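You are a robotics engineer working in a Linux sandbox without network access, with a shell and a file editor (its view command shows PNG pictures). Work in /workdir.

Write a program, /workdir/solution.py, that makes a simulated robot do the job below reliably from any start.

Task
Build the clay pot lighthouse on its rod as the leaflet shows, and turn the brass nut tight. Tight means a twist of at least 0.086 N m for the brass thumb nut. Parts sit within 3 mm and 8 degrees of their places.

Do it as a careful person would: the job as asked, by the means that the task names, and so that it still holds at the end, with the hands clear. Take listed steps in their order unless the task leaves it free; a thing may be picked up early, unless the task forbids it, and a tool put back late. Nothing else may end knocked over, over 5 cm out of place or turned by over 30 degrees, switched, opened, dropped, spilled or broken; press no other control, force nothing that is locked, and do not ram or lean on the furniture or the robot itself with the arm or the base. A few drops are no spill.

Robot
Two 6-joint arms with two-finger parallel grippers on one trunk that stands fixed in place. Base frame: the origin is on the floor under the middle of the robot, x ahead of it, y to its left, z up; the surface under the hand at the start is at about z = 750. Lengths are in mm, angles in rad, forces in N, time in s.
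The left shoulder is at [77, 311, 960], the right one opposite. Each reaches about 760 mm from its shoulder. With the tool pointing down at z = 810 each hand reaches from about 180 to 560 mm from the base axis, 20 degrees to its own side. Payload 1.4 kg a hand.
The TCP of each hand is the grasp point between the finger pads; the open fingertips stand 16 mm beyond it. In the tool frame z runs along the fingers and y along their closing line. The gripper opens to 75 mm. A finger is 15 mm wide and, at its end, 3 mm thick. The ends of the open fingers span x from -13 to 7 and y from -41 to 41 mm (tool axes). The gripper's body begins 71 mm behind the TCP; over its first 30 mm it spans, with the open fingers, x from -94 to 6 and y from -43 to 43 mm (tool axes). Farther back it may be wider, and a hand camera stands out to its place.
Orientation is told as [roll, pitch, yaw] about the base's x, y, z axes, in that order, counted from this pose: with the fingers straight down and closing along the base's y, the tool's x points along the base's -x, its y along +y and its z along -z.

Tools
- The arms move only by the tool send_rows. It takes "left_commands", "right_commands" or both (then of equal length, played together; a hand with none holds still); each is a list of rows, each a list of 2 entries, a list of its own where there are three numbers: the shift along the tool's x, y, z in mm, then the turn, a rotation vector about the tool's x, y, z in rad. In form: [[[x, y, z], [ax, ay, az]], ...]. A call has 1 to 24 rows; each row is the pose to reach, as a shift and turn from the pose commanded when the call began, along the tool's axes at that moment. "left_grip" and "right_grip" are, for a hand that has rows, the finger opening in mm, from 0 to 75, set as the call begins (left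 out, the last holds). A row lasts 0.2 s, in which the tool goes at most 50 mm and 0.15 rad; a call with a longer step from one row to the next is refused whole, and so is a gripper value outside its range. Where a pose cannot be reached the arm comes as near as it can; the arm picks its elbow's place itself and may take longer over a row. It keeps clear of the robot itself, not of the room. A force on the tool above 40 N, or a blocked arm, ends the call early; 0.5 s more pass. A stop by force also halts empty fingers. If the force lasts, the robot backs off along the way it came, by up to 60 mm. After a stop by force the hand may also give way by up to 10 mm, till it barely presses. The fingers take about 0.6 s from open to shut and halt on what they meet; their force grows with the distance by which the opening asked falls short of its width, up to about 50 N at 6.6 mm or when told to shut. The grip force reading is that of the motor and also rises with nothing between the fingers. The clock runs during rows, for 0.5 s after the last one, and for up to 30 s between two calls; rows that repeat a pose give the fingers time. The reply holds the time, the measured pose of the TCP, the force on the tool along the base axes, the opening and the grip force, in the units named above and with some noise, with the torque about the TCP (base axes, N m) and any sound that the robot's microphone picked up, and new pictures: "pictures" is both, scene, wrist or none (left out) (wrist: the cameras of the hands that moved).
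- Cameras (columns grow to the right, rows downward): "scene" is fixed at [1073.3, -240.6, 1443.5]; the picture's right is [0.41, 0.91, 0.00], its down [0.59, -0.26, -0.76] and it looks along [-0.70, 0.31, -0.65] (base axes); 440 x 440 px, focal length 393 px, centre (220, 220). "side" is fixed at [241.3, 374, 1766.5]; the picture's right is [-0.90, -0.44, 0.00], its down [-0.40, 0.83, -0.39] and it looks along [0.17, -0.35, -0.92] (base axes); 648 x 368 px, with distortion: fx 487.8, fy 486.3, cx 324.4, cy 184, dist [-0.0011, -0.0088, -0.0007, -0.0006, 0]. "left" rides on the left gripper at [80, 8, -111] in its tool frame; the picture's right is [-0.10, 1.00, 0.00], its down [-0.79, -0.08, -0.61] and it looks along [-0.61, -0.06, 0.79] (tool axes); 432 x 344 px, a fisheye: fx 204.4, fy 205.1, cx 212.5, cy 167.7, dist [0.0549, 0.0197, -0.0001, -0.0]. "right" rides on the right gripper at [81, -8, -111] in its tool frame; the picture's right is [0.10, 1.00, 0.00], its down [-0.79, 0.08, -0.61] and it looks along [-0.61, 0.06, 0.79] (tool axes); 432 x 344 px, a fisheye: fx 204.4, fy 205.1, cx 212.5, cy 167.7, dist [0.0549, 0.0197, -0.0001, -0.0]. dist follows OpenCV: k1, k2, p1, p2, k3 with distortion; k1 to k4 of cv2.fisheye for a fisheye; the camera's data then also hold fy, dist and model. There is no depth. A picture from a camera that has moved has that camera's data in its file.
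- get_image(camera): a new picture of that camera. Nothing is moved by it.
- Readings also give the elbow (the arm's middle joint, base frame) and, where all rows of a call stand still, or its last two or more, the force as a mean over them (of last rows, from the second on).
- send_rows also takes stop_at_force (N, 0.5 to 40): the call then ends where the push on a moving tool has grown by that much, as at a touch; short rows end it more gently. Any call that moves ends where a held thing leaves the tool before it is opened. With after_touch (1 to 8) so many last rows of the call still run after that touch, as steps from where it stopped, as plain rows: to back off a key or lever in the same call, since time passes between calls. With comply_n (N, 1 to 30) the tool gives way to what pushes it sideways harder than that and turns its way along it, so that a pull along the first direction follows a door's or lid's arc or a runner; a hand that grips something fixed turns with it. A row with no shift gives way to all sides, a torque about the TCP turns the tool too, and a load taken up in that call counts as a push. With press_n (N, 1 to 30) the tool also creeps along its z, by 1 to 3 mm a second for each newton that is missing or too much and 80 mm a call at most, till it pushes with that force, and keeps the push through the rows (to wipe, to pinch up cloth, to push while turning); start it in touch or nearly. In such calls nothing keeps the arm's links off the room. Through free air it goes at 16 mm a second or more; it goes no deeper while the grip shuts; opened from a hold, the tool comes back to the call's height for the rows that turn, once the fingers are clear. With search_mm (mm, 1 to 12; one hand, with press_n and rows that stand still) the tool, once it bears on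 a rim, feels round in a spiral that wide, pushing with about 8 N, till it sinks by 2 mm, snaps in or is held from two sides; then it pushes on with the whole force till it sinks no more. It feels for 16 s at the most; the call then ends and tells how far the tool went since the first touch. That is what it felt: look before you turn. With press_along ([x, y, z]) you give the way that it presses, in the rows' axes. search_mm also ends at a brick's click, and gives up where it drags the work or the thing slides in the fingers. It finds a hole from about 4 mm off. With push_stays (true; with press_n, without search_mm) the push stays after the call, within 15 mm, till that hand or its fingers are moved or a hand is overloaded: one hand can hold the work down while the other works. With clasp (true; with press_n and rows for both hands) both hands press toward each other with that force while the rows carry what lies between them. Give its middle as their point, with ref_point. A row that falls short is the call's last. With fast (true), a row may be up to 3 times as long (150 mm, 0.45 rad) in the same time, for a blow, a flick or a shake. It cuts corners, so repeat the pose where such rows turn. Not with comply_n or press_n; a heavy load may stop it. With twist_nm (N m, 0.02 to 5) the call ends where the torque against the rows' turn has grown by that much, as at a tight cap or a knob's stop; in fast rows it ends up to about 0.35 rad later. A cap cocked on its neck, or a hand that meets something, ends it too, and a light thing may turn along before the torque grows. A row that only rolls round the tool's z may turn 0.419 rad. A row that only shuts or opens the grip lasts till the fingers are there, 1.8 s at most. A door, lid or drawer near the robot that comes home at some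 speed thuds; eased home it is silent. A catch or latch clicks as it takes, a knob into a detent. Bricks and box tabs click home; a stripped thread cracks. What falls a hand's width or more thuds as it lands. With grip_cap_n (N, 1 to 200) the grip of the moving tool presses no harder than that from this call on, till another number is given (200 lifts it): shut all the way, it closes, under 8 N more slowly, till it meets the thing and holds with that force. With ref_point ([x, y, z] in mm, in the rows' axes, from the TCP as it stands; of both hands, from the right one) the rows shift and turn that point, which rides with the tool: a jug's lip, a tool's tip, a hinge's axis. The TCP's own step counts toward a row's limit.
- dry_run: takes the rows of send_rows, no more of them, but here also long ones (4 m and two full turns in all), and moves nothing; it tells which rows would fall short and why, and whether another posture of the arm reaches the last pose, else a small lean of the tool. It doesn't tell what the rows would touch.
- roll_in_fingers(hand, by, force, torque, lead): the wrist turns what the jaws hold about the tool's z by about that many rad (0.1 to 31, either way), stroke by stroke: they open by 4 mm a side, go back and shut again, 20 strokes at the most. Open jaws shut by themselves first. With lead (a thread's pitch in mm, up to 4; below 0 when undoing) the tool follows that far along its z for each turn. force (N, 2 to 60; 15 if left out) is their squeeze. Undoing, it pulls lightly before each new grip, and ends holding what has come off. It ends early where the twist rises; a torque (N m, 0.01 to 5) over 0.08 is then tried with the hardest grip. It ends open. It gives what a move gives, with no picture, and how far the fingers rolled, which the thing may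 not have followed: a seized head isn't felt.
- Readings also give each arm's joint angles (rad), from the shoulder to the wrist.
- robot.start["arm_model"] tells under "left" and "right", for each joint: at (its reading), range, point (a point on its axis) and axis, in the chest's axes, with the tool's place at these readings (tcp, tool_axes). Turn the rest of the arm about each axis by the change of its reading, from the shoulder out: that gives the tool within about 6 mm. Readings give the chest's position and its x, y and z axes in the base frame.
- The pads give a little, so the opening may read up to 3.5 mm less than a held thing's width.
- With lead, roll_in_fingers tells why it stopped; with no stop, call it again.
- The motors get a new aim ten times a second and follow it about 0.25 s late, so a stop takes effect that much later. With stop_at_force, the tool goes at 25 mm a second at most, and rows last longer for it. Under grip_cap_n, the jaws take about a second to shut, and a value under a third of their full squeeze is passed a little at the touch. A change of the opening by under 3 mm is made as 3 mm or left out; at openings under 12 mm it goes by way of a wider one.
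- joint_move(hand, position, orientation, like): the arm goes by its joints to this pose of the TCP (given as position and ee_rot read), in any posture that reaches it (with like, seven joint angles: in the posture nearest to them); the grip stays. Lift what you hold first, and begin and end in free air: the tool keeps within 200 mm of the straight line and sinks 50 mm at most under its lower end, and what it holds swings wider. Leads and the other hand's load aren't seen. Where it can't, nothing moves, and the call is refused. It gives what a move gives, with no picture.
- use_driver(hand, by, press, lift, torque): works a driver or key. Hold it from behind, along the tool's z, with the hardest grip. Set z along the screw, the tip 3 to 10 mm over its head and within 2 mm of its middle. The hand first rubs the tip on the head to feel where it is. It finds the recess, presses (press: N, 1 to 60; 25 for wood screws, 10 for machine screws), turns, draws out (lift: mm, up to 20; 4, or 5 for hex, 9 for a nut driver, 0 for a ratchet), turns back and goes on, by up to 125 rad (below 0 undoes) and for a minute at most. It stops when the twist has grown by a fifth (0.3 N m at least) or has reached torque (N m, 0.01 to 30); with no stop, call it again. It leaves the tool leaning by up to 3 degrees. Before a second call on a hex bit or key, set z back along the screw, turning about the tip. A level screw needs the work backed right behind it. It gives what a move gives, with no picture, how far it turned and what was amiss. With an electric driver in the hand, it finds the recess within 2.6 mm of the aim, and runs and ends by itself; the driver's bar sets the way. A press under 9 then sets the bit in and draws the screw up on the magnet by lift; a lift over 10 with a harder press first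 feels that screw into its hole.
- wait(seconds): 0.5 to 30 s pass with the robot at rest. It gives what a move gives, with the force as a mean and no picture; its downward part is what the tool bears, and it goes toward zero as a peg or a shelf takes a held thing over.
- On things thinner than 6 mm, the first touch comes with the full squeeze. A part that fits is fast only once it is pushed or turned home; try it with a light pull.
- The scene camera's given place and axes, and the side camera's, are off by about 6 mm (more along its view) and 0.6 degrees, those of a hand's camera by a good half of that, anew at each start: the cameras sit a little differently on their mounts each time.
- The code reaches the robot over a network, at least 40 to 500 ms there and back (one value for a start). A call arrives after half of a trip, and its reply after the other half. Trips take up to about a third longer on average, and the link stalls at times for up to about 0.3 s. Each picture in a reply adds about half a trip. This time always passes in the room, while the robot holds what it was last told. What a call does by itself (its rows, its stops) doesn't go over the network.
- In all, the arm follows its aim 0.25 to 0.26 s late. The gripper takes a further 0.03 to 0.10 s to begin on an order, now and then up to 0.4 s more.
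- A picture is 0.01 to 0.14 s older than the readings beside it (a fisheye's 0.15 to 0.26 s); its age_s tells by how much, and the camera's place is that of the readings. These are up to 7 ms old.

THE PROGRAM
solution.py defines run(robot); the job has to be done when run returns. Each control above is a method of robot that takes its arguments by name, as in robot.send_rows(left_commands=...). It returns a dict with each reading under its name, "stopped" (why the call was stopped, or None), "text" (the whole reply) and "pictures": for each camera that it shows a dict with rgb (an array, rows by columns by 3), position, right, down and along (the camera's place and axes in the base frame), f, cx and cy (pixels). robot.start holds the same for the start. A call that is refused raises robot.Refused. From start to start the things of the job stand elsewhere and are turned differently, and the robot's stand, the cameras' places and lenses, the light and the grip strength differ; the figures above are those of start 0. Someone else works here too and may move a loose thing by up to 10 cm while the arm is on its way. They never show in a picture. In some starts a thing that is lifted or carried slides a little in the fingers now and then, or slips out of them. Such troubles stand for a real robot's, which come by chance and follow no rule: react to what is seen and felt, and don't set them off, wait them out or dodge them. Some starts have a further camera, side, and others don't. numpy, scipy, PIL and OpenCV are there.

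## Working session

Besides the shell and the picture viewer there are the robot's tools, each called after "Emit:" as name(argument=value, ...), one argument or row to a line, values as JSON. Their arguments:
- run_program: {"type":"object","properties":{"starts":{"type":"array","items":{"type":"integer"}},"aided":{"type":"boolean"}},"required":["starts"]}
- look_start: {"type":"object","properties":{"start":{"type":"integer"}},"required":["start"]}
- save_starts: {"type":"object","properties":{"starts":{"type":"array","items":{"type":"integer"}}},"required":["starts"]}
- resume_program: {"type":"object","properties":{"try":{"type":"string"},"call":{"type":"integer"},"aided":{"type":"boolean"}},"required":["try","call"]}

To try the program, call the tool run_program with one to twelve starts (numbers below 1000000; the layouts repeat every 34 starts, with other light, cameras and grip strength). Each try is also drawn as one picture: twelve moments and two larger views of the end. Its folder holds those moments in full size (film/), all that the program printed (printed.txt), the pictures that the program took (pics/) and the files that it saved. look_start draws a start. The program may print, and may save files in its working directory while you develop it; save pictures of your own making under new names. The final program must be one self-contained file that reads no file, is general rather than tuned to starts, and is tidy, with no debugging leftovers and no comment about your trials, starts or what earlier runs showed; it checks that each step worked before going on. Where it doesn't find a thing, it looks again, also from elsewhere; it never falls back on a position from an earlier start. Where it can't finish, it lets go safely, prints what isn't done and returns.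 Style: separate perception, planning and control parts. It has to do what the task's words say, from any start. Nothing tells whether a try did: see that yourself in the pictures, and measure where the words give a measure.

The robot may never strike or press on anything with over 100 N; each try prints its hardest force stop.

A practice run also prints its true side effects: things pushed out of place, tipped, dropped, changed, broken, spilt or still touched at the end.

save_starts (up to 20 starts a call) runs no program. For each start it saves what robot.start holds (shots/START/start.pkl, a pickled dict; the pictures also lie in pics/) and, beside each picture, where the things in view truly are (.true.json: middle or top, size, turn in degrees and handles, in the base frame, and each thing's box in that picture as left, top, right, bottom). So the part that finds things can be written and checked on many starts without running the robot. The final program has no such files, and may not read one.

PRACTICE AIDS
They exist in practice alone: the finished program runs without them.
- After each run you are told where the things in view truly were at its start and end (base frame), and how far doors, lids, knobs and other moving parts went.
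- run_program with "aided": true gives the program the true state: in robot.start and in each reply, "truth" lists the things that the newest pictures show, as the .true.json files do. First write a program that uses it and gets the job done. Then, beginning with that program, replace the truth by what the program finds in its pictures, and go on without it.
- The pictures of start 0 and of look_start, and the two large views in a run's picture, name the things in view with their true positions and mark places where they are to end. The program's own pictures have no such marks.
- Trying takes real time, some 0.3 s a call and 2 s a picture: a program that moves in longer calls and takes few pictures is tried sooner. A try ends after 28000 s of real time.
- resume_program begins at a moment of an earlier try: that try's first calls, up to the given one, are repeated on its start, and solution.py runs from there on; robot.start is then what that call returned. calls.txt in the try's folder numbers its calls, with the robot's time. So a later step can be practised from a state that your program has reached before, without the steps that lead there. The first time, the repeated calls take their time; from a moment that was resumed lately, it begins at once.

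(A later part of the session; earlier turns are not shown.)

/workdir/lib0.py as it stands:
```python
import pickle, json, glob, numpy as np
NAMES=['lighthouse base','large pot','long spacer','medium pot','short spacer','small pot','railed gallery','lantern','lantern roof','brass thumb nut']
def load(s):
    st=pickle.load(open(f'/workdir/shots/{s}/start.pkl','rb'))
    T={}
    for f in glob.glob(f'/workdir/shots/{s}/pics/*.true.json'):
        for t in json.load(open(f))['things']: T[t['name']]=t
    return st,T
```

```bash
cd /workdir; cat src/8_build.py; cat dev/tail.py; cat dev/mk.sh
```

```text
CARRY_SQUEEZE, FULL_SQUEEZE = 15, 200
PITCH, NUT_RESTS = 1.0, ROD_TOP - 2      # the thread's lead, and the height at which the nut meets it
NUT_HOLD = shift(-3.5, 0, 14) @ attitude(0, 42 * DEG)
TIGHT_TWIST = 0.12                       # N m; well over what the task asks, as the reading is rough
HIGH_FLOOR, LOW_FLOOR = BOARD_TOP + ROD_TOP + 12, BOARD_TOP + 65


class Builder:
    """Carries the job out step by step and checks each step."""

    def __init__(self, robot):
        self.robot, self.eyes = robot, Perception(robot.start)
        self.world = self.eyes.world
        self.planner, self.arms = Planner(self.world), Arms(robot, self.world)
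        self.overview = []       # the views of the last look round
        self.built = []

    # --- Looking and getting about ---

    def picture(self, camera):
        return self.robot.get_image(camera=camera)["pictures"][camera]

    def look(self, *cameras, first=()):
        """Take pictures in; gives their views and, for each, the bodies seen."""
        views = [self.eyes.view(camera, self.picture(camera)) for camera in cameras]
        seen = []
        for view in views:
            self.eyes.revisit(view)
            seen.append(self.eyes.track(view, first))
        return views, seen

    @property
    def fixed_cameras(self):
        return [camera for camera in self.robot.start["pictures"] if camera not in HANDS]

    def space(self, hand, floor=None, ignore=()):
        opening = self.world.opening[hand] if self.held_by(hand) else FULL_OPENING
        return Space(self.world, hand, opening, ignore, self.world.joints(OTHER[hand]), floor)

    def held_by(self, hand):
        return next((part for part in PARTS if part.name in self.world.shape and self.world.parent[part.name] == hand), None)

    def travel(self, hand, tools, floor=None, opening=None):
        """Go to the first of these poses to which there is a clear way, if need be after the other arm has left."""
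        for retry in (False, True):
            for goal in self.world.solve(hand, np.array(tools[:5]).reshape(-1, 4, 4)):
                space = self.space(hand, floor)
                if joint_room(goal) > 0 and space.clearance(goal) > 0:
                    way = space.route(self.world.joints(hand), goal)
                    if way is not None:
                        return self.arms.glide(hand, way[1:], opening=opening)
            if not retry:
                self.rest(OTHER[hand], np.array(tools[:1]) if len(tools) else None, floor)
        raise Trouble(f"there is no clear way for the {hand} arm")

    def rest(self, hand, busy=None, floor=None):
        space = self.space(hand, floor)
        for goal in self.world.solve(hand, self.planner.rest_poses(hand, busy)):
            way = space.route(self.world.joints(hand), goal)
            if way is not None:
                return self.arms.glide(hand, way[1:])

    def make_room(self, hand, busy):
        """Send the other arm away if it stands near where this one is going to work."""
        other = OTHER[hand]
        space = Space(self.world, other, FULL_OPENING, SHAPES, self.world.solve(hand, busy))
        if space.clearance(self.world.joints(other)) < 12:
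            self.rest(other, busy)

    def post_observer(self, hand, busy):
        """Bring the other hand's camera to where it sees the rod from the side."""
        other = OTHER[hand]
        posts = self.planner.observe_from(other, busy)
        here = self.world.pose(other)
        if not len(posts):
            self.make_room(hand, busy)
        elif not any(travel(difference(post, here)) < 30 for post in posts[:4]):
            self.travel(other, posts, opening=FULL_OPENING)

    def look_round(self, targets, floor):
        """Pictures from both hands, each with the readings of its time; targets are places for each hand."""
        shots = []
        for hand, places in targets.items():
            for target, roll in zip(places, itertools.cycle((0, 22, -22))):
                tools = self.planner.look_at(hand, target, floor, roll * DEG)
                if len(tools):
                    try:
                        self.travel(hand, tools, floor, FULL_OPENING)
                    except Trouble as trouble:
                        LOG("survey", trouble)
                        continue
                    shots.append((hand, self.picture(hand), dict(self.world.reading)))
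            self.rest(hand, floor=floor)
        return shots + [(camera, self.picture(camera), dict(self.world.reading)) for camera in self.fixed_cameras]

    def views_of(self, shots):
        views = []
        for camera, picture, readings in shots:
            for hand in HANDS:
                self.world.set_reading(hand, readings[hand])
            views.append(self.eyes.view(camera, picture))
        return views

    def survey_targets(self, reach):
        """Places all over the board, for each hand the nearest ones."""
        local = [(x * reach, y * reach, 0) for y in (-250, 0, 250) for x in (-95, 105)]
        places = place(self.world.pose("board"), np.array(local, float))
        targets = {}
        for hand in HANDS:
            nearest = places[np.argsort(length(places - SHOULDER[hand][:3, 3]))[:5]]
            targets[hand] = nearest[np.argsort(SIDE[hand] * np.arctan2(nearest[:, 1] - SHOULDER[hand][1, 3], nearest[:, 0]))]
        return targets

    def survey(self):
        """Find the board, learn the errors of arms and cameras, and find all parts."""
        eyes, world = self.eyes, self.world
        for hand in HANDS:
            self.arms.line(hand, shift(*world.pose(hand)[:2, 3], 1055) @ attitude(0, 20 * DEG), opening=FULL_OPENING)
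        views = [eyes.view(camera, self.picture(camera)) for camera in self.fixed_cameras]
        if not (eyes.find_board(views) or eyes.find_board(views + [eyes.view(hand, self.picture(hand)) for hand in HANDS])):
            raise Trouble("the board is not to be seen")
        eyes.calibrate(views)
        shots = self.look_round(self.survey_targets(1.0), HIGH_FLOOR)
        for hand in HANDS:
            pictures = [picture for camera, picture, _ in shots if camera == hand]
            fit = eyes.fit_fingers(hand, [self.robot.start["pictures"][hand]] + pictures)
            LOG("fingers", hand, round(fit, 2), world.state[world.slots[hand + " camera"]][:3].round(1))
        self.overview = self.views_of(shots)
        eyes.calibrate(self.overview)
        for names in ([BASE], [part.name for part in PARTS]):
            eyes.search(names, self.overview)
            eyes.calibrate(self.overview)
        self.find(BASE)

    def loose(self):
        return [name for name in SHAPES if name not in self.built and self.world.parent.get(name) not in HANDS]

    def search(self, views, wanted):
        """Search these views for the wanted body and for all others that are not where they were."""
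        names = [name for name in self.loose() if name == wanted or name not in self.world.shape or self.eyes.misses[name] >= 3]
        before = {name: self.world.shape[name] for name in names if name in self.world.shape}
        found = self.eyes.search(names, views)
        LOG("search", names, "found", {name: self.world.pose(name)[:3, 2:].T.round(1).tolist() for name in found})
        if BASE in before and BASE not in found:
            self.world.shape[BASE] = before[BASE]
        return wanted in found

    def find(self, name, near=None):
        """Make sure that a body's place is known, looking from ever more places."""
        if name in self.world.shape and near is None:
            return
        floor = LOW_FLOOR if BASE in self.world.shape and name != BASE else HIGH_FLOOR
        rounds = [self.survey_targets(reach) for reach in (1.0, 1.5)]
        if near is not None:
            rounds.insert(0, {hand: [near] for hand in HANDS})
        for targets in rounds:
            views = self.views_of(self.look_round({hand: places for hand, places in targets.items() if not self.held_by(hand)}, floor))
            self.eyes.calibrate(views)
            self.overview = views
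            if self.search(views, name):
                return
        raise Trouble(f"the {name} is not to be found")

    # --- Taking and leaving parts ---

    def middle_of(self, part):
        return place(self.world.pose(part.name), part.shape.middle)[0]

    def grasp_pose(self, part, grasp, planned):
        """The grasp on the part as it is seen now, turned about its axis as it was planned."""
        pose = self.world.pose(part.name)
        if part.reversible and pose[:3, 2] @ planned[:3, 2] < 0:
            pose = pose @ turned_over(part)
        pose = spun_like(pose, planned)
        return pose, pose @ grasp.hold

    def approach(self, part):
        """Bring a hand over the part and make sure of it there; gives the grasp and the part's pose in it."""
        world = self.world
        for _ in range(5):
            self.find(part.name)
            grasp = self.planner.fetch(part)
            if grasp is None:
                self.find(part.name, near=self.middle_of(part))
                grasp = self.planner.fetch(part)
            if grasp is None:
                raise Trouble(f"no hand can take the {part.name} where it is")
            hand, planned = grasp.hand, world.pose(part.name) @ (turned_over(part) if grasp.flipped else np.eye(4))
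            tool = planned @ grasp.hold
            LOG(f"grasp {part.name} {hand} lean {np.degrees(np.arccos(-grasp.hold[2, 2])):.0f} cost {grasp.cost:.1f} tight {grasp.tight} relay {grasp.set_down is not None} at {tool[:3, 3].round()}")
            self.make_room(hand, np.array([tool, hover_over(tool)]))
            self.travel(hand, [hover_over(tool), shift(z=35) @ hover_over(tool)], opening=open_width(part, grasp.tight))
            views, _ = self.look("scene", hand, first=[part.name])
            if not self.eyes.confirm(part.name, views[1], views[:1] + self.overview):
                last = self.middle_of(part)
                if not self.search(views + self.look(OTHER[hand], *self.fixed_cameras[1:])[0], part.name):
                    self.find(part.name, near=last)
                self.overview = []
                continue
            change = difference(self.grasp_pose(part, grasp, planned)[1], tool)
            if length(change[:3]) < 9 and length(change[3:]) < 9 * DEG:
                return grasp, planned
        raise Trouble(f"the {part.name} does not stay where it is seen")

    def pick(self, part):
        world, arms = self.world, self.arms
        grasp, planned = self.approach(part)
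        hand = grasp.hand

        def error():
            return difference(self.grasp_pose(part, grasp, planned)[1], world.pose(hand))[:3]

        tool = self.grasp_pose(part, grasp, planned)[1]
        arms.line(hand, shift(z=3) @ tool, pace=16)
        (view,), (seen,) = self.look(hand, first=[part.name])
        if self.eyes.misses[part.name]:
            world.loosen(part.name, spread((5, 5, 0), 0))
            self.eyes.fit_body(view, part.name)
        LOG("at grasp", error().round(1), part.name in seen)
        if length(error()) > 12:
            arms.line(hand, hover_over(tool), pace=20)
            raise Trouble(f"the {part.name} is not between the fingers")
        arms.settle(hand, error, 1.2, 1.2)
        standing, in_hand = self.grasp_pose(part, grasp, planned)[0], inverse(world.pose(hand))
        arms.grip(hand, 0, CARRY_SQUEEZE)
        LOG("width", world.opening[hand], "error", error().round(1))
        if abs(world.opening[hand] - part.width) > 3.5 + 0.08 * part.width:
            arms.line(hand, hover_over(tool), pace=20, opening=open_width(part, grasp.tight), wait=True)
            world.loosen(part.name, spread((6, 6, 0), 0))
            raise Trouble(f"the fingers did not close on the {part.name} as they should")
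        # The fingers bring the part's axis into the plane between them.
        held = in_hand @ standing
        middle = place(held, part.shape.middle)[0] * (1, 0, 1)
        held = pose_along(held[:3, 2] * (1, 0, 1), middle) @ shift(*-part.shape.middle)
        world.put(part.name, world.pose(hand) @ held, spread((1.2, 0.6, 1.2), (1.5, 2, 1.5)), hand)
        arms.line(hand, shift(z=LIFT) @ world.pose(hand), pace=18)
        self.check_hold(hand, part)
        return grasp

    def check_hold(self, hand, part):
        if self.world.opening[hand] < 0.6 * part.width:
            raise Trouble(f"the {part.name} has slipped out of the fingers")

    def hold_of(self, hand, part):
        """The tool's pose in the held part's frame, turned so that the hand heads along its x."""
        hold = inverse(self.world.pose(part.name)) @ self.world.pose(hand)
        return turn(Z, np.pi / 2 - np.arctan2(hold[1, 1], hold[0, 1])) @ hold

    def see_held(self, hand, part, cameras):
        """Measure how the part sits in the fingers, where it may have slid."""
        self.check_hold(hand, part)
        self.world.loosen(part.name, spread((1.5, 0.3, 1.5), (1, 3, 1)))
        views, seen = self.look(*cameras, first=[part.name])
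        if part.name not in seen[0]:
            for view, wider in itertools.product(views[:1], (1, 2)):
                self.world.loosen(part.name, wider * spread((4, 0.7, 4), (2, 8, 2)))
                if self.eyes.fit_body(view, part.name):
                    LOG("slid in the fingers")
                    return self.look(*cameras, first=[part.name])[1]
            raise Trouble(f"the {part.name} is not to be seen in the fingers")
        return seen

    def set_down(self, hand, part, pose):
        """Leave the held part on the board at this pose."""
        world, arms = self.world, self.arms
        tool = pose @ inverse(world.pose(part.name)) @ world.pose(hand)
        self.make_room(hand, np.array([tool, hover_over(tool)]))
        self.travel(hand, [shift(z=LIFT) @ tool])
        self.check_hold(hand, part)
        try:
            self.see_held(hand, part, [hand])
        except Trouble as trouble:
            LOG(trouble)
        seen = world.pose(part.name)
        tool = spun_like(pose, seen) @ inverse(seen) @ world.pose(hand)
        arms.line(hand, shift(z=2) @ tool, pace=14)
        arms.settle(hand, lambda: tool[:3, 3] - world.pose(hand)[:3, 3], 3, 1)
        left = shift(*(world.pose(hand)[:2, 3] - tool[:2, 3])) @ pose
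        arms.grip(hand, open_width(part))
        lying = pose[2, 2] < 0.9
        world.put(part.name, left, spread((4, 4, 0.4), (3, 3, 8) if lying else 0.2))
        self.eyes.tumbled.add(part.name)
        self.overview = []
        arms.line(hand, hover_over(world.pose(hand)), pace=20)

    def put_aside(self, hand, part):
        """Leave a held part at any free spot."""
        hold = inverse(self.world.pose(part.name)) @ self.world.pose(hand)
        for spot in self.planner.free_spots(part)[::2]:
            for pose, _ in self.planner.set_downs(hand, part, hold, spot):
                return self.set_down(hand, part, pose)
        raise Trouble(f"there is no place to leave the {part.name}")
< truncated lines 295-342 >
...orld.pose(part.name)[:2, 2]).round(1))
            if length(miss[:2]) < 1.6:
                break
        self.arms.settle(hand, error, 0.5, 2.5)

    def thread(self, hand, part, spin):
        """Lower the part till the rod is through its hole."""
        world, entry = self.world, rod_heights(part)[1]
        for back, aside in ((0.3, 0), (0, 0), (2, 0), (-2, 0), (0, 2), (0, -2)):
            self.align(hand, part, spin, turn(Z, spin)[:3, :3] @ (-back, aside, 0))
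            self.arms.line(hand, shift(z=self.bore_error(part, entry - 17)[2]) @ world.pose(hand), pace=5)
            self.check_hold(hand, part)
            past = self.bore_error(part, entry - 5)[2]
            world.loosen(BASE, spread((1.5, 1.5, 0), 0))
            LOG("past", past.round(1), self.arms.reply[hand + "_force"])
            if past > 3:
                # The part may have given way in the fingers, so the pictures have to agree.
                self.see_held(hand, part, (hand, OTHER[hand]))
                miss = self.bore_error(part, entry - 5)
                LOG("seen past", miss.round(1))
                if miss[2] > 4 and length(miss[:2]) < 4.5:
                    return
            self.arms.line(hand, shift(z=self.bore_error(part, entry + 3)[2]) @ world.pose(hand), pace=8)
        raise Trouble(f"the rod does not find the hole of the {part.name}")

    def let_go(self, hand, part, height):
        """Leave the part on the rod and draw back."""
        self.arms.grip(hand, open_width(part))
        self.world.put(part.name, self.world.pose(BASE) @ shift(z=height), spread((1.2, 1.2, 3), (2, 2, 0)), BASE)
        self.world.loosen(BASE, spread((4, 4, 0), 0))
        self.built.append(part.name)

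    def lower(self, hand, part, spin):
        """Slide the threaded part down as far as the hand clears the rod, and leave it there."""
        world, arms = self.world, self.arms
        heights = part.seat + np.arange(1.5, 30, 2)
        tools = np.array([self.planner.on_rod(height, spin, self.hold_of(hand, part)) for height in heights])
        space = Space(world, hand, part.width, ignore=[part.name], fingers=False)
        clear = np.isfinite(space.cost(tools[:, None], least=0.5))
        lowest = clear.argmax() if clear.any() else -1
        try:
            if tools[lowest, 2, 3] < world.pose(hand)[2, 3]:
                arms.line(hand, tools[lowest], pace=12)
            LOG("lowered", self.bore_error(part, part.seat).round(1), "short", heights[lowest] - part.seat, arms.reply[hand + "_force"])
            arms.settle(hand, lambda: (0, 0, 1) * np.minimum(self.bore_error(part, heights[lowest] - 0.5), 0), 1, 1.5)
        except Trouble as trouble:
            LOG(trouble)
        self.let_go(hand, part, part.seat)
        arms.line(hand, backed_off(world.pose(hand)), pace=22)

    def seat_error(self, part, cameras):
        """How far above its seat the part is seen on the rod; None if it is not seen there."""
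        for wider in (0, 25):
            self.world.loosen(part.name, spread((0, 0, wider), 0))
            seen = self.look(*cameras, first=[BASE, part.name])[1]
            if any(part.name in names for names in seen):
                pose = inverse(self.world.pose(BASE)) @ self.world.pose(part.name)
                LOG("seat", (pose[:3, 3] - (0, 0, part.seat)).round(1), np.degrees(pose[:2, 2]).round(1), [[n in names for n in (part.name, BASE)] for names in seen], "base", self.world.pose(BASE)[:2, 3].round(1))
                return pose[2, 3] - part.seat
        return None

    def build_in(self, part):
        """One attempt to bring a part from the board onto the rod; False if it only got nearer."""
        grasp = self.pick(part)
        hand = grasp.hand
        if grasp.set_down is not None:
            hold = inverse(self.world.pose(part.name)) @ self.world.pose(hand)
            self.set_down(hand, part, spun_like(grasp.set_down, grasp.set_down @ grasp.hold @ inverse(hold)))
            return False
        spin = self.bring_over_rod(hand, part)
        if part is NUT:
            self.start_nut(hand, spin)
        else:
            self.thread(hand, part, spin)
            self.lower(hand, part, spin)
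        above = self.seat_error(part, (hand, OTHER[hand]))
        if above is None:
            self.built.remove(part.name)
            kept = self.world.pose(part.name)
            self.eyes.tumbled.add(part.name)
            self.world.forget(part.name)
            if self.search(self.look(*self.fixed_cameras, *HANDS)[0], part.name):
                raise Trouble(f"the {part.name} did not stay on the rod")
            self.world.put(part.name, kept, spread(1, 1), BASE, part.shape)
            self.built.append(part.name)
        return True

    def recover(self, part):
        """Get back to empty hands after a step has failed."""
        world = self.world
        for hand in HANDS:
            if self.held_by(hand) is not part:
                continue
            self.arms.grip(hand, 0)
            if world.opening[hand] < 0.6 * part.width:
                below = np.r_[world.pose(hand)[:2, 3], BOARD_TOP]
                world.parent[part.name] = None
                world.forget(part.name)
                self.eyes.tumbled.add(part.name)
                self.overview = []
                world.loosen(BASE, spread((4, 4, 0), 0))
                self.find(part.name, near=below)
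                continue
            if length(self.bore_error(part, 0)[:2]) < 30:
                self.arms.line(hand, shift(z=self.bore_error(part, rod_heights(part)[0])[2]) @ world.pose(hand), pace=14)
            self.put_aside(hand, part)

    def add(self, part):
        reason = "it takes too many moves"
        for _ in range(7):
            try:
                self.recover(part)
                if part.name in self.built or self.build_in(part):
                    return
            except Trouble as trouble:
                reason = trouble
                LOG("TROUBLE", trouble)
        raise Trouble(f"the {part.name} is not built in: {reason}")

    # --- The nut ---

    def orbit(self, height, spins, hold=NUT_HOLD):
        return list(self.planner.on_rod(height, np.asarray(spins), hold))

    @staticmethod
    def spins(first, last, step=6.5 * DEG):
        return np.linspace(first, last, int(abs(last - first) / step) + 2)[1:]

    def nut_height(self):
        return self.world.pose(NUT.name)[2, 3] - BOARD_TOP

    def start_nut(self, hand, spin):
        """Set the nut on the rod and give it a first turn before letting go."""
        world, arms = self.world, self.arms
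        self.align(hand, NUT, spin, np.zeros(3))
        arms.line(hand, shift(z=self.bore_error(NUT, NUT_RESTS - 1.5)[2]) @ world.pose(hand), pace=3)
        hold = self.hold_of(hand, NUT)
        spins = self.spins(spin, spin - 100 * DEG)
        fit = joint_room(world.solve(hand, np.array(self.orbit(NUT_RESTS, spins, hold)))) > 0.12
        space = self.space(hand, ignore=SHAPES)
        fit &= space.clearance(np.nan_to_num(world.solve(hand, np.array(self.orbit(NUT_RESTS, spins, hold))))) > 15
        spins = np.r_[spin, spins[np.cumprod(fit) > 0]]
        LOG("nut down", self.bore_error(NUT, NUT_RESTS).round(1), "first turn", np.degrees(spin - spins[-1]).round())
        arms.press_through(hand, self.orbit(NUT_RESTS - 0.7, np.r_[spins, spins[-1]], hold), [3] * len(spins) + [0])
        LOG("nut turned", self.bore_error(NUT, NUT_RESTS).round(1))
        self.check_hold(hand, NUT)
        self.let_go(hand, NUT, NUT_RESTS)
        arms.line(hand, shift(z=14) @ world.pose(hand), pace=10)

    def regrip_nut(self, hand, left, right):
        """Swing the open hand back over the nut, come down round it and see that it is there."""
        world, arms = self.world, self.arms
        height = self.nut_height()
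        poses = (self.orbit(height + 9, [right]) + self.orbit(height + 13, self.spins(right, left))
                 + self.orbit(height + 1, [left]))
        arms.line(hand, *poses, pace=9, opening=open_width(NUT, tight=True) + 4, wait=True)
        world.loosen(BASE, spread((3, 3, 0), 0))
        world.loosen(NUT.name, spread((0.2, 0.2, 0.5), (0.5, 0.5, 0)))
        seen = self.look(OTHER[hand], hand, first=[BASE, NUT.name])[1]
        LOG("regrip", (self.orbit(self.nut_height(), [left])[0] - world.pose(hand))[:3, 3].round(1), "nut", (inverse(world.pose(BASE)) @ world.pose(NUT.name))[:3, 3].round(1), [[n in names for n in (NUT.name, BASE)] for names in seen], "base", world.pose(BASE)[:2, 3].round(1))
        arms.settle(hand, lambda: (self.orbit(self.nut_height(), [left])[0] - world.pose(hand))[:3, 3], 1.2, 2.0)

    def close_on_nut(self, hand, squeeze):
        self.arms.grip(hand, 0, squeeze)
        if abs(self.world.opening[hand] - NUT.width) > 4.5:
            raise Trouble("the fingers did not close on the nut")

    def twist(self, hand, left, right, height, push):
        """Turn in steps while pressing down; gives the twist that each step reads, in N m."""
        arms, twists = self.arms, []
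        height -= 0.2 * push        # the hand truly stands lower than it reads under this push
        arms.press_through(hand, self.orbit(height, [left] * 5), np.linspace(0, push, 6)[1:])
        stops = np.linspace(left, right, 5)
        for first, last in zip(stops, stops[1:]):
            spins = self.spins(first, last, 5 * DEG)
            arms.press_through(hand, self.orbit(height, spins), [push] * len(spins))
            lag = difference(self.world.pose(hand), self.orbit(height, [last])[0])[5]
            twists.append((arms.reply[hand + "_moment"][2], np.degrees(lag), arms.reply[hand + "_force"][2]))
        arms.press_through(hand, self.orbit(height, [right] * 3), np.linspace(push, 0, 4)[1:])
        return np.array(twists)

    def tighten(self):
        """Run the nut down its thread, then turn it tight while pressing the tower on the board."""
        world, arms = self.world, self.arms
        sweeps = {hand: self.planner.nut_sweep(hand, NUT_HOLD) for hand in HANDS}
        hand = max(HANDS, key=lambda hand: sweeps[hand][0] - sweeps[hand][1]
                   - 1e-3 * length(world.pose(BASE)[:2, 3] - SHOULDER[hand][:2, 3]))
        left, right = sweeps[hand]
        LOG("sweep", hand, np.degrees([left, right]).round())
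        if left - right < 25 * DEG:
            raise Trouble("no hand can turn the nut")
        self.post_observer(hand, np.array(self.orbit(NUT_RESTS, np.linspace(left, right, 7)[[3, 0, 1, 2, 4, 5, 6]])))
        self.travel(hand, self.orbit(NUT_RESTS + 30, [left]), opening=open_width(NUT))
        self.look(OTHER[hand], hand, first=[BASE, NUT.name])
        turned, at = 0.0, left
        while turned < 2 * np.pi * (NUT_RESTS - NUT.seat) / PITCH:
            self.regrip_nut(hand, left, at)
            self.close_on_nut(hand, CARRY_SQUEEZE)
            arms.line(hand, *self.orbit(self.nut_height() - 0.5, self.spins(left, right)))
            turned, at = turned + left - right, right
        middle, half = (left + right) / 2, min((left - right) / 2, 45 * DEG)
        left, right = middle + half, middle - half
        arms.line(hand, *self.orbit(self.nut_height() + 13, np.r_[at, self.spins(at, left)]), pace=9, opening=open_width(NUT), wait=True)
        free = self.twist(hand, left, right, self.nut_height() + 13, 0)
        LOG("free", free.T.round(2).tolist())
        tight = 0
        for stroke in range(12):
            self.regrip_nut(hand, left, right)
            self.close_on_nut(hand, FULL_SQUEEZE)
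            twists = self.twist(hand, left, right, self.nut_height(), 14) - free
            LOG("twist", twists.T.round(2).tolist())
            firm = twists[:, 0] > TIGHT_TWIST
            tight += np.any(firm[1:] & firm[:-1])
            if tight == 2:
                break
        arms.line(hand, shift(z=30) @ world.pose(hand), pace=12, opening=open_width(NUT), wait=True)
        if not tight:
            raise Trouble("the nut does not come tight")

    def stand_clear(self):
        """Leave whatever is held in a safe place and draw both arms back."""
        for hand in HANDS:
            try:
                part = self.held_by(hand)
                if part:
                    self.recover(part)
                if "board" in self.world.shape:
                    self.arms.grip(hand, FULL_OPENING)
                    self.rest(hand, floor=None if BASE in self.world.shape else HIGH_FLOOR)
            except Trouble as trouble:
                print(f"The {hand} arm stays where it is: {trouble}.")

    def build(self):
        try:
            self.survey()
            for part in PARTS:
                self.add(part)
            self.tighten()
            print("The lighthouse is built and its nut is tight.")
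        except Trouble as trouble:
            missing = [part.name for part in PARTS if part.name not in self.built]
            print(f"Not done: {trouble}. Not on the rod: {', '.join(missing) or 'nothing'}. The nut is not tight.")
        self.stand_clear()


def run(robot):
    Builder(robot).build()


_run = run
def run(robot):
    import pickle, time, traceback, sys, copy
    global LOG
    log = [('start', {}, robot.start)]; out = open('trace.txt', 'w'); t0 = time.time(); state = {'t': 0}; snaps = []
    class Spy:
        Refused = robot.Refused; start = robot.start
        def __getattr__(s, name):
            def call(**k):
                r = getattr(robot, name)(**k); log.append((name, k, r)); state['t'] = r.get('time', state['t'])
                for p in r.get('pictures', {}).values(): p['call'] = len(log) - 1
                return r
            return call
    def LOG(*a): print('%d/%.0f' % (len(log) - 1, state['t']), *a, file=out, flush=True)
    track = Perception.track
    def spy_track(self, view, *a, **k):
        seen = track(self, view, *a, **k); w = self.world
        snaps.append((view.picture.get('call'), set(seen), copy.deepcopy(dict(slots=w.slots, state=w.state, anchor=w.anchor, parent=w.parent, reading=w.reading, opening=w.opening, names=list(w.shape), tones=self.board_tones))))
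        return seen
    Perception.track = spy_track
    np.set_printoptions(suppress=True, linewidth=200)
    try: _run(Spy())
    except Exception: LOG(traceback.format_exc()); print('CRASH', traceback.format_exc()[-400:])
    finally:
        LOG('real', round(time.time() - t0), 'cpu', round(time.process_time()))
        for _, _, r in log[1:]:
            for p in r.get('pictures', {}).values(): p['rgb'] = cv2.imencode('.png', p['rgb'])[1]
        pickle.dump(log, open('log.pkl', 'wb')); pickle.dump(snaps, open('snaps.pkl', 'wb'))
#!/bin/sh
cd /workdir; (echo "import os; os.environ['OMP_NUM_THREADS']=os.environ['OPENBLAS_NUM_THREADS']='1'"; cat src/*.py dev/tail.py) > solution.py; python3 -m py_compile solution.py
n=$(ls runs | tail -1 | cut -c1-3 | sed 's/^0*//'); mkdir -p dev/vers; cat src/*.py > dev/vers/$(printf %03d $((n+1))).py
```

```bash
cd /workdir; sed -n 288,346p src/8_build.py; cat dev/ed.py; cat dev/lib.py; cat dev/tr.sh; cat dev/t_plan.py
```

```text
    def put_aside(self, hand, part):
        """Leave a held part at any free spot."""
        hold = inverse(self.world.pose(part.name)) @ self.world.pose(hand)
        for spot in self.planner.free_spots(part)[::2]:
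            for pose, _ in self.planner.set_downs(hand, part, hold, spot):
                return self.set_down(hand, part, pose)
        raise Trouble(f"there is no place to leave the {part.name}")

    # --- Building ---

    def bore_error(self, part, height):
        """The shift that brings the part's hole onto the rod's axis, with its foot at this height."""
        bore = place(self.world.pose(part.name), np.array([0, 0, part.bore]))[0]
        return np.r_[self.world.pose(BASE)[:2, 3], BOARD_TOP + height + part.bore] - bore

    def bring_over_rod(self, hand, part):
        """Carry the part over the rod and see both from two sides; gives the hand's heading there."""
        for _ in range(4):
            hold = self.hold_of(hand, part)
            spin, short, cost = self.planner.mount_spin(hand, part, hold)
            if not np.isfinite(cost):
                raise Trouble(f"the {part.name} cannot go on the rod as it is held")
            busy = self.planner.mount_poses(part, spin, hold, short)
            self.make_room(hand, busy)
            self.travel(hand, busy[:1])
            self.post_observer(hand, busy)
            self.world.loosen(BASE, spread((1, 1, 0), 0))
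            seen = self.see_held(hand, part, (hand, OTHER[hand]))
            if not any(BASE in names for names in seen):
                self.find_base()
                continue
            poses = self.planner.mount_poses(part, spin, self.hold_of(hand, part), short)
            LOG("over rod", self.bore_error(part, rod_heights(part)[0]).round(1), "hold", to_vector(self.hold_of(hand, part) @ inverse(hold)).round(2), [sorted(n[:5] for n in names) for names in seen])
            if joint_room(self.world.solve(hand, poses[1:])).min() > 0.02 and travel(difference(poses[0], self.world.pose(hand))) < 60:
                return spin
        raise Trouble(f"the {part.name} does not come to stand over the rod")

    def find_base(self):
        views, seen = self.look(*self.fixed_cameras, *HANDS, first=[BASE])
        if not any(BASE in names for names in seen) and not self.search(views, BASE):
            self.find(BASE, near=self.world.pose(BASE)[:3, 3])

    def align(self, hand, part, spin, offset):
        """Hold the part's hole just over the rod's tip."""
        entry = rod_heights(part)[1]

        def error():
            return self.bore_error(part, entry) + offset

        self.arms.line(hand, shift(*offset) @ self.planner.on_rod(entry + 1, spin, self.hold_of(hand, part)), pace=14)
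        for _ in range(4):
            self.arms.settle(hand, error, 0.6, 2.0)
            seen = self.see_held(hand, part, (hand, OTHER[hand]))
            miss = error()
            LOG("align", miss.round(1), "sd", np.sqrt(np.diag(self.world.doubt(part.name, BASE)))[:3].round(2), [[n in names for n in (part.name, BASE)] for names in seen], "tilt", np.degrees(self.world.pose(part.name)[:2, 2]).round(1))
            if length(miss[:2]) < 1.6:
                break
        self.arms.settle(hand, error, 0.5, 2.5)

import glob
def sub(old,new,cnt=1):
    hits=[f for f in sorted(glob.glob('/workdir/src/*.py')) if old in open(f).read()]
    n=sum(open(f).read().count(old) for f in hits)
    assert n==cnt or (cnt==0 and n>0),(n,old)
    for f in hits:
        s=open(f).read().replace(old,new); open(f,'w').write(s)
def setfn(name,new,cls=None):
    """replace a whole def (method or function) by name"""
    import re
    for f in sorted(glob.glob('/workdir/src/*.py')):
        s=open(f).read(); ind=len(new)-len(new.lstrip(' '))
        ms=[m for m in re.finditer(r'^ {%d}def %s\('%(ind,name),s,re.M)]
        if cls: ms=[m for m in ms if re.findall(r'^class (\w+)',s[:m.start()],re.M)[-1:]==[cls]]
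        if not ms: continue
        assert len(ms)==1,name
        a=ms[0].start(); e=re.search(r'\n+(?= {0,%d}[^ \n)])'%ind,s[a+1:])
        b=a+1+e.start() if e else len(s.rstrip('\n'))
        open(f,'w').write(s[:a]+new.rstrip('\n')+s[b:]); return
    raise KeyError(name)
import sys,glob,pickle,time,os; os.environ['OMP_NUM_THREADS']='1'; os.environ['OPENBLAS_NUM_THREADS']='1'
sys.path.insert(0,'/workdir'); sys.path.insert(0,'/workdir/dev')
src=''.join(open(f).read() for f in sorted(glob.glob('/workdir/src/*.py'))); open('/tmp/sol_%d.py'%os.getpid(),'w').write(src)
exec(compile(src,'/tmp/sol_%d.py'%os.getpid(),'exec'))
from lib0 import load
from mont import montage
np.set_printoptions(precision=2,suppress=True,linewidth=200)
def draw(per,v,names=None,z=1):
    im=cv2.resize(v.picture['rgb'],None,fx=z,fy=z,interpolation=cv2.INTER_CUBIC); w=per.world
    for n,sh in w.shape.items():
        if 'fingers' in n or names and n not in names: continue
        p=w.pose(n); o=v.outline(sh,p,per.blockers(n))
        if len(o[0]):
            for u in v.project(place(p,o[0])):
                u=((u+.5)*z).astype(int); im[u[1],u[0]]=(255,0,255)
    return im
def survey_log(d):
    L=pickle.load(open(d+'/log.pkl','rb')); st=L[0][2]; per=Perception(st); w=per.world; T={}
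    for l in L:
        for t in l[2].get('truth',[]): T[t['name']]=t
    V=[per.view(c,p) for c,p in st['pictures'].items()]; V.sort(key=lambda v:v.hand is not None)
    per.find_board([v for v in V if not v.hand])
    ff=[per.fit_fingers(h,[l[2]['pictures'][h] for l in L if h in l[2].get('pictures',{})]) for h in HANDS]
    for l in L[1:]:
        if 'left_position' in l[2]:
            for h in HANDS: w.set_reading(h,read_pose(l[2],h))
        V+=[per.view(c,p) for c,p in l[2].get('pictures',{}).items()]
    return per,V,T,ff
def truth_pose(t,sh): return shift(*t['centre'][:2],t['foot_top_z'][0])
def report(w,T,names=None):
    t=T['green project board']; b=w.pose('board'); Bt=shift(*t['centre'][:2],759)@turn(Z,(t['yaw']+90)*DEG); out=[]
    if 'lighthouse base' in T and BASE in w.shape: pass
    for n in names or COLOURS:
        t=T.get('lighthouse base' if n==BASE else n)
        if n not in w.shape: out.append(n+' MISSING'); continue
        if not t: continue
        p=Bt@inverse(b)@w.pose(n); e=place(p,w.shape[n].middle)[0]-t['centre']; tl=np.degrees(np.arccos(np.clip(p[2,2],-1,1)))
        if length(e)>3 or abs(tl-t['tilt'])>3 or t['tilt']: out.append(f"{n} e{e.round()} tilt {tl:.0f}/{t['tilt']}")
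    return out
def load_log(d):
    L=pickle.load(open(d+'/log.pkl','rb'))
    for _,_,r in L:
        for p in r.get('pictures',{}).values():
            if p['rgb'].ndim<3: p['rgb']=cv2.imdecode(p['rgb'],cv2.IMREAD_COLOR)
    return L
def snaps(d,keep=lambda call,seen,s:True):
    """yield (call, seen, perception, view) as the run had them"""
    L=load_log(d); per=Perception(L[0][2]); w=per.world; last={}
    for call,seen,s in pickle.load(open(d+'/snaps.pkl','rb')):
        if call: last[call]=(seen,s)
    for call,(seen,s) in sorted(last.items()):
        if not keep(call,seen,s): continue
        w.slots,w.state,w.anchor,w.parent,w.reading,w.opening=[s[k] for k in('slots','state','anchor','parent','reading','opening')]
        w.cov=np.zeros((len(w.state),)*2); per.board_tones=dict(s['tones'])
        w.shape={n:(STAND if n==BASE else BOARD if n=='board' else SHAPES.get(n,OPEN_FINGERS)) for n in s['names']}
        (cam,pic),=L[call][2]['pictures'].items()
        yield call,seen,per,per.view(cam,pic)
#!/bin/sh
# brief trace
grep -v -E ' (fingers|confirm|at grasp|over rod|seen past|lowered|regrip|align|past) ' $1/trace.txt | sed 's/\[\[.[a-z ]*., .*//; s/; the commanded.*//; s/tight False relay False//; s/\[\[\(True\|False\).*\]\] //' | cut -c1-${2:-170}
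exec(open('/workdir/dev/lib.py').read())
def true_world(s):
    st,T=load(s); per=Perception(st); w=per.world
    t=T.get('green project board')
    if t: w.put('board',shift(*t['centre'][:2],759)@turn(Z,(t['yaw']+90)*DEG),np.zeros(6),shape=BOARD)
    else:
        V=[per.view(c,p) for c,p in st['pictures'].items() if c not in HANDS]; per.find_board(V); [per.fit_board(v) for v in V]
    w.put(BASE,truth_pose(T['lighthouse base'],0),RESTING_SPREAD,shape=STAND)
    for p in PARTS:
        t=T[p.name]; c=np.array(t['centre']); lean=t['tilt']*DEG
        out=per.ground(c)[2]
        if t['tilt']==90 and abs(t['size'][0]-t['size'][1])>=0 and s in (2,19,30): out=np.array([-out[1],out[0],0])
        pose=pose_along(out*np.sin(lean)+[0,0,np.cos(lean)],c)@shift(*-p.shape.middle)
        if not lean: pose=truth_pose(t,0)
        w.put(p.name,pose,RESTING_SPREAD,shape=p.shape)
    return per
if __name__=='__main__':
  for s in map(int,sys.argv[1:]):
    per=true_world(s); w=per.world; pl=Planner(w); t0=time.time(); line=''
    for p in PARTS:
        for k in range(2):
            g=pl.fetch(p)
            if g is None: line+=' NONE(%s)'%p.name[:9]; break
            line+=' %s%d:%.0f'%(g.hand[0],np.degrees(np.arccos(-g.hold[2,2])).round(),g.cost)
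            if g.set_down is None: break
            line+='>'; w.put(p.name,g.set_down,RESTING_SPREAD)
        if g is not None:
            sp,_=pl.mount_spin(g.hand,p,g.hold); B=pl.mount_poses(p,sp,g.hold); O=pl.observe_from(OTHER[g.hand],B)
            if not len(O): line+='!obs'
            elif abs(unit(O[0][:2,2])@unit(B[0,:2,1]))<.75: line+='~'
        w.put(p.name,w.pose(BASE)@shift(z=p.seat),RESTING_SPREAD,BASE)
    hold=shift(-3.5,0,14)@attitude(0,42*DEG)
    print(s,line,'nut',[round(-np.degrees(np.diff(pl.nut_sweep(h,hold))[0])) for h in HANDS],'%.0fs'%(time.time()-t0),flush=True)
```

```bash
cd /workdir; ls runs | tail -20; sh dev/tr.sh runs/024_start10 | head -150
```

```text
020_start10
021_start13
021_start17
021_start2
021_start6
022_start0
023_start1
023_start10
023_start25
023_start3
024_start1
024_start10
024_start25
024_start3
025_start10
026_start25
027_start1
028_start10
029_start10
030_start10
28/32 grasp large pot left lean 60 cost 0.2  at [514. 326. 801.]
36/57 width 51.9 error [-1.3 -0.2 -0.7]
38/60 TROUBLE the left arm stopped: stopped in row 1 (left hand): the held thing left the tool
47/76 search ['large pot'] found {'large pot': [[-0.0, -0.0, 1.0], [509.3, 326.5, 759.2]]}
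47/76 grasp large pot left lean 60 cost 0.2  at [509. 326. 801.]
55/87 width 50.7 error [-1.9  0.1 -1.7]
73/107 seat [-0.4 -0.   1. ] [-0.2  0. ] 
73/107 grasp long spacer right lean 56 cost 1.1  at [ 446. -166.  792.]
80/117 width 18.3 error [-1.7 -1.  -1.6]
100/140 seat [0.6 0.9 2.7] [-0.4  0.4] 
100/140 grasp medium pot right lean 60 cost 0.2  at [ 524. -323.  795.]
109/152 width 44.1 error [-0.1 -0.1  0.7]
112/160 TROUBLE the right arm stopped: stopped in row 6 (right hand): the held thing left the tool
122/178 search ['medium pot'] found {'medium pot': [[-0.0, -0.0, 1.0], [516.4, -224.6, 759.2]]}
122/178 grasp medium pot right lean 56 cost 1.0  at [ 513. -225.  795.]
129/189 width 42.9 error [-2.7 -0.4 -1.7]
147/208 seat [-0.4  0.1  1.2] [-0.1 -0. ] 
147/208 grasp short spacer left lean 44 cost 0.0  at [388. -90. 784.]
156/222 width 18.0 error [-2.   1.7 -1.3]
181/245 seat [-0.7 -1.   0.2] [0.5 0.6] 
181/245 grasp small pot right lean 48 cost 0.2  at [347. 298. 788.]
191/263 TROUBLE the right arm stopped: stopped in row 1 (right hand): the held thing left the tool
191/263 grasp small pot right lean 48 cost 0.2  at [347. 298. 787.]
198/271 width 32.7 error [-1.8 -0.4 -0.4]
225/295 seat [0.7 0.4 0.9] [0.4 0.7] 
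225/295 grasp railed gallery right lean 36 cost 0.7  at [ 426. -322.  776.]
228/298 grasp railed gallery right lean 36 cost 0.1  at [ 433. -332.  778.]
236/308 width 51.3 error [-0.2 -0.1  0.9]
255/325 seat [ 0.4 -0.7  2.1] [ 0.4 -0.1] 
255/325 grasp lantern left lean 40 cost 0.0  at [435. 303. 787.]
260/328 search ['lantern'] found {'lantern': [[0.0, 0.0, 1.0], [342.5, 305.8, 759.0]]}
260/328 grasp lantern left lean 36 cost 0.2  at [343. 306. 787.]
268/338 width 25.2 error [-0.4  0.1 -0.1]
288/364 seat [0.8 0.3 3.8] [1.6 0.2] 
288/364 grasp lantern roof right lean 36 cost 0.0  at [300.  64. 779.]
297/375 width 40.8 error [ 0.2 -0.3  0.5]
307/386 search ['base'] found {'base': [[0.0, 0.0, 1.0], [494.8, -34.0, 759.1]]}
324/399 seat [ 0.8 -0.6  1.5] [-0.8 -0.4] 
324/399 grasp brass thumb nut right lean 36 cost 0.0  at [ 366. -309.  780.]
331/408 width 21.9 error [-0.2 -0.7  0.3]
339/417 nut down [-1.   0.  -2.1] first turn 44.0
340/419 nut turned [-1.6 -0.5 -2.1]
344/421 seat [ 0.6 -1.3  7.3] [ 1.2 -0.4] 
344/421 sweep right [ 83. -22.]
487/697 free [[0.06, -0.03, 0.02, 0.06], [0.25, 0.13, 0.15, 0.15], [0.6, 0.7, -0.4, -0.4]]
500/714 twist [[-0.02, 0.04, 0.05, 0.0], [0.2, -0.08, -0.07, 0.39], [12.5, 11.8, 12.2, 12.5]]
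511/730 twist [[-0.04, 0.19, 0.12, -0.05], [0.44, 0.29, 0.2, 0.34], [13.2, 14.2, 14.1, 12.7]]
522/747 twist [[0.23, 0.4, 0.36, 0.11], [1.66, 1.87, 1.91, 1.4], [13.6, 11.9, 12.7, 13.1]]
527/756 real 1603 cpu 56
```

```bash
cd /workdir; grep -E 'regrip|twist|free|sweep|nut' runs/024_start25/trace.txt | sed 's/\[\[\(True\|False\).*\]\] //' | cut -c1-200; for r in 025_start10 026_start25 028_start10 029_start10; do echo == $r; cut -c1-160 runs/$r/trace.txt | grep -v -E 'confirm|fingers|at grasp' | head -30; done
```

```text
315/397 grasp brass thumb nut left lean 36 cost 1.6 tight False relay False at [231. 237. 780.]
318/400 confirm brass thumb nut merit 0.90 near 0.94 axis [ 0. -0.  1.] was [ 0. -0.  1.] off [-0.1 -2.4 -1.8]
341/430 nut down [-1.1  0.7 -2. ] first turn 75.0
342/434 nut turned [ 2.   1.2 -1.6]
346/436 sweep left [ 42. -88.]
353/447 regrip [ 0.5 -0.2 -0.2] nut [ -0.5  -0.5 212.3] base [423.4 157.7]
358/460 regrip [0.9 1.  0. ] nut [ -0.4  -0.5 212. ] base [423.9 157.9]
364/474 regrip [-2.2  0.7 -1.2] nut [ -0.1  -0.5 211.8] base [420.2 158.6]
373/491 regrip [-4.1 -0.8  0.4] nut [  0.   -0.4 211.8] base [416.5 157.9]
381/506 regrip [ 1.1  0.2 -0.3] nut [  0.2  -0.3 211.5] base [416.4 157.8]
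386/520 regrip [-2.1  0.5 -2.5] nut [  0.3  -0.2 211.2] base [415.1 157.4]
393/535 regrip [-1.7  0.7  1. ] nut [  0.5  -0.  211. ] base [412.4 158.5]
401/550 regrip [-1.4  0.1 -1.6] nut [  0.6   0.1 210.8] base [410.9 157.7]
407/565 regrip [-6.3  2.  -2.5] nut [  0.5   0.2 210.5] base [404.4 158.5]
415/581 regrip [ 0.3 -0.1  1.4] nut [  0.7   0.3 210.2] base [403.7 158.3]
420/594 regrip [-2.5  0.9 -1.7] nut [  0.8   0.4 209.8] base [400.4 159.1]
427/609 regrip [-2.8  1.9 -0.7] nut [  0.9   0.6 209.6] base [397.2 159.7]
434/624 regrip [-3.8  1.9 -2.3] nut [  1.    0.6 209.3] base [392.4 160.5]
442/640 regrip [-0.2  1.2 -2.6] nut [  1.    0.8 208.8] base [391.2 160.2]
449/655 regrip [-0.3  2.6 -0.3] nut [  1.    0.9 208.7] base [390.  162.2]
456/670 regrip [-1.9  1.8 -0.6] nut [  1.    1.  208.2] base [387.4 163.8]
462/684 regrip [-0.8  3.7 -2.1] nut [  0.7   1.  207.8] base [386.  166.8]
473/708 free [[0.01, 0.02, 0.02, 0.01], [-0.0, 0.14, 0.16, 0.2], [0.9, 0.5, -1.0, -1.0]]
476/712 regrip [ 0.7  0.  -2.5] nut [  0.8   0.7 207.4] base [385.8 167. ]
485/726 twist [[0.09, 0.17, 0.13, 0.13], [0.63, 0.61, 1.24, 1.43], [12.7, 12.3, 13.8, 13.8]]
488/730 regrip [ 2.3  1.2 -0.7] nut [  0.9   0.7 207. ] base [387.1 167.9]
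496/743 twist [[0.11, 0.0, 0.11, 0.11], [0.55, 0.64, 0.92, 0.62], [12.2, 13.1, 15.7, 13.6]]
499/747 regrip [ 2.9  1.  -0.1] nut [  1.1   0.7 206.7] base [387.6 168.5]
507/759 twist [[0.07, 0.26, 0.24, 0.3], [0.71, 1.62, 2.28, 1.12], [14.1, 13.9, 12.8, 12.6]]
== 025_start10
== 026_start25
== 028_start10
== 029_start10cut: runs/025_start10/trace.txt: No such file or directory
cut: runs/026_start25/trace.txt: No such file or directory
cut: runs/028_start10/trace.txt: No such file or directory
cut: runs/029_start10/trace.txt: No such file or directory
```

View /workdir/start0/pics/000_scene.png

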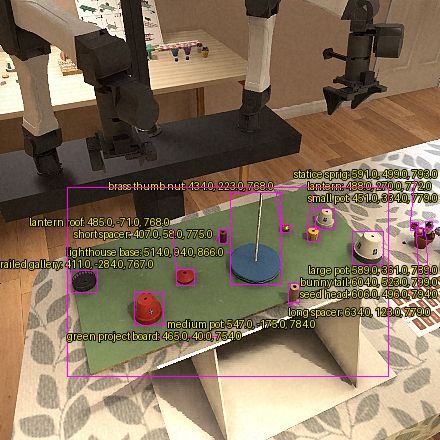

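```bash
cd /workdir; cat dev/t_det.py; ls dev; python3 - <<'E'
import pickle,numpy as np
np.set_printoptions(precision=2,suppress=True,linewidth=200)
T=pickle.load(open('/tmp/tones.pkl','rb'))
for n,l in T.items():
    for lab,sel in (('near',lambda e:e[0]<1.2),('far',lambda e:e[0]>=1.2)):
        a=[e[2] for e in l if sel(e) and len(e[2])]
        if not a: continue
        a=np.vstack(a); q=np.percentile(a,[5,25,50,75,95],axis=0)
        print(n[:12].ljust(12),lab,len(a),'rg',q[:,0],'bg',q[:,1],'g',q[:,2])
E
```

```text
exec(open('/workdir/dev/lib.py').read())
DEBUG.append(0)
for d in sys.argv[1:]:
    per,V,T,ff=survey_log(d); w=per.world; t0=time.time()
    for v in V: per.revisit(v); per.fit_board(v)
    per.search([BASE],V); w.cov*=2
    for v in V: per.revisit(v); per.track(v)
    t1=time.time(); per.search([p.name for p in PARTS],V); t2=time.time(); off=DEBUG[-1]
    print(d,round(t1-t0),round(t2-t1),report(w,T))
    print('  ',' | '.join(n[:7]+' '+' '.join('%.2f'%o[1] for o in off if o[0]==n) for n in list(COLOURS)[1:]))
    w.cov*=2; del DEBUG[1:]
    for v in V: per.revisit(v); per.track(v)
    print('  ',round(time.time()-t2),report(w,T),'found',sum(d[-1] for d in DEBUG[1:]),'missed',[(d[0][:7],d[1][:2]) for d in DEBUG[1:] if not d[-1] and d[2]>.7])
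__pycache__
ba.py
ba10.pkl
cal1.py
calls.py
col.pkl
col.py
ed.py
em.py
fake.py
ffit.py
kfit.py
kin.py
lib.py
mask_left.npy
mask_right.npy
mk.sh
mont.py
mounts.pkl
phys.py
replay.py
t3.py
t4.py
t5.py
t_board.py
t_cal.py
t_col.py
t_det.py
t_det2.py
t_plan.py
t_plat.py
t_shape.py
t_why.py
tail.py
tr.sh
trk.py
v1.py
vers
vis.py
medium pot   near 414 rg [1.   1.13 1.22 1.29 1.35] bg [-0.12 -0.04  0.01  0.07  0.14] g [-1.71 -1.5  -1.37 -1.2  -0.92]
medium pot   far 1924 rg [0.89 1.1  1.18 1.24 1.32] bg [-0.11 -0.    0.06  0.1   0.18] g [-1.57 -1.33 -1.13 -0.94 -0.67]
lantern roof near 395 rg [0.95 1.09 1.16 1.23 1.27] bg [-0.02  0.06  0.09  0.13  0.17] g [-1.59 -1.32 -1.13 -0.88 -0.62]
lantern roof far 5038 rg [0.79 1.01 1.1  1.16 1.23] bg [-0.13  0.06  0.12  0.16  0.2 ] g [-1.41 -0.94 -0.81 -0.69 -0.54]
lantern      near 667 rg [0.3  0.35 0.37 0.4  0.44] bg [-1.35 -1.08 -0.93 -0.75 -0.26] g [-0.86 -0.53 -0.22  0.15  0.37]
lantern      far 4186 rg [0.19 0.29 0.33 0.36 0.39] bg [-1.31 -1.01 -0.73 -0.53 -0.25] g [-0.77 -0.48 -0.09  0.32  0.44]
railed galle near 209 rg [-0.01  0.18  0.21  0.24  0.3 ] bg [0.03 0.13 0.18 0.22 0.26] g [-1.6  -1.31 -1.12 -0.88 -0.19]
railed galle far 3951 rg [0.   0.07 0.15 0.19 0.22] bg [0.02 0.09 0.18 0.26 0.31] g [-1.23 -1.03 -0.89 -0.57 -0.22]
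brass thumb  near 1281 rg [0.28 0.41 0.49 0.52 0.56] bg [-1.1  -0.95 -0.79 -0.45 -0.1 ] g [-1.06 -0.72 -0.5  -0.22  0.22]
brass thumb  far 2357 rg [0.13 0.31 0.39 0.46 0.54] bg [-1.08 -0.77 -0.55 -0.37 -0.07] g [-0.91 -0.62 -0.35 -0.09  0.27]
small pot    near 503 rg [0.18 0.21 0.23 0.26 0.3 ] bg [0.06 0.09 0.13 0.17 0.21] g [-0.73 -0.41 -0.2   0.05  0.38]
small pot    far 2436 rg [0.15 0.19 0.21 0.23 0.26] bg [0.04 0.09 0.13 0.16 0.21] g [-0.59 -0.28 -0.1   0.14  0.45]
base         near 233 rg [-0.21 -0.15 -0.1  -0.05  0.08] bg [0.25 0.41 0.5  0.53 0.57] g [-1.14 -0.79 -0.49 -0.26 -0.1 ]
base         far 5206 rg [-0.2  -0.16 -0.11 -0.06  0.01] bg [0.34 0.44 0.52 0.56 0.58] g [-0.96 -0.57 -0.33 -0.23 -0.12]
large pot    near 422 rg [0.13 0.17 0.22 0.25 0.28] bg [0.06 0.13 0.18 0.26 0.3 ] g [-1.1  -0.58 -0.26 -0.01  0.26]
large pot    far 874 rg [0.12 0.17 0.21 0.24 0.27] bg [0.04 0.1  0.15 0.19 0.29] g [-1.25 -0.81 -0.23  0.03  0.47]
short spacer near 710 rg [0.32 0.44 0.48 0.52 0.57] bg [-0.26 -0.18 -0.13 -0.08 -0.  ] g [-1.44 -1.24 -1.01 -0.83 -0.5 ]
short spacer far 490 rg [0.31 0.39 0.44 0.49 0.56] bg [-0.24 -0.14 -0.05  0.    0.07] g [-1.24 -1.05 -0.8  -0.49 -0.39]
long spacer  near 506 rg [0.27 0.35 0.39 0.42 0.44] bg [-0.3  -0.2  -0.16 -0.11 -0.03] g [-0.99 -0.71 -0.53 -0.33  0.04]
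long spacer  far 756 rg [0.21 0.29 0.33 0.37 0.41] bg [-0.22 -0.15 -0.07  0.    0.04] g [-0.88 -0.54 -0.24  0.11  0.25]
```

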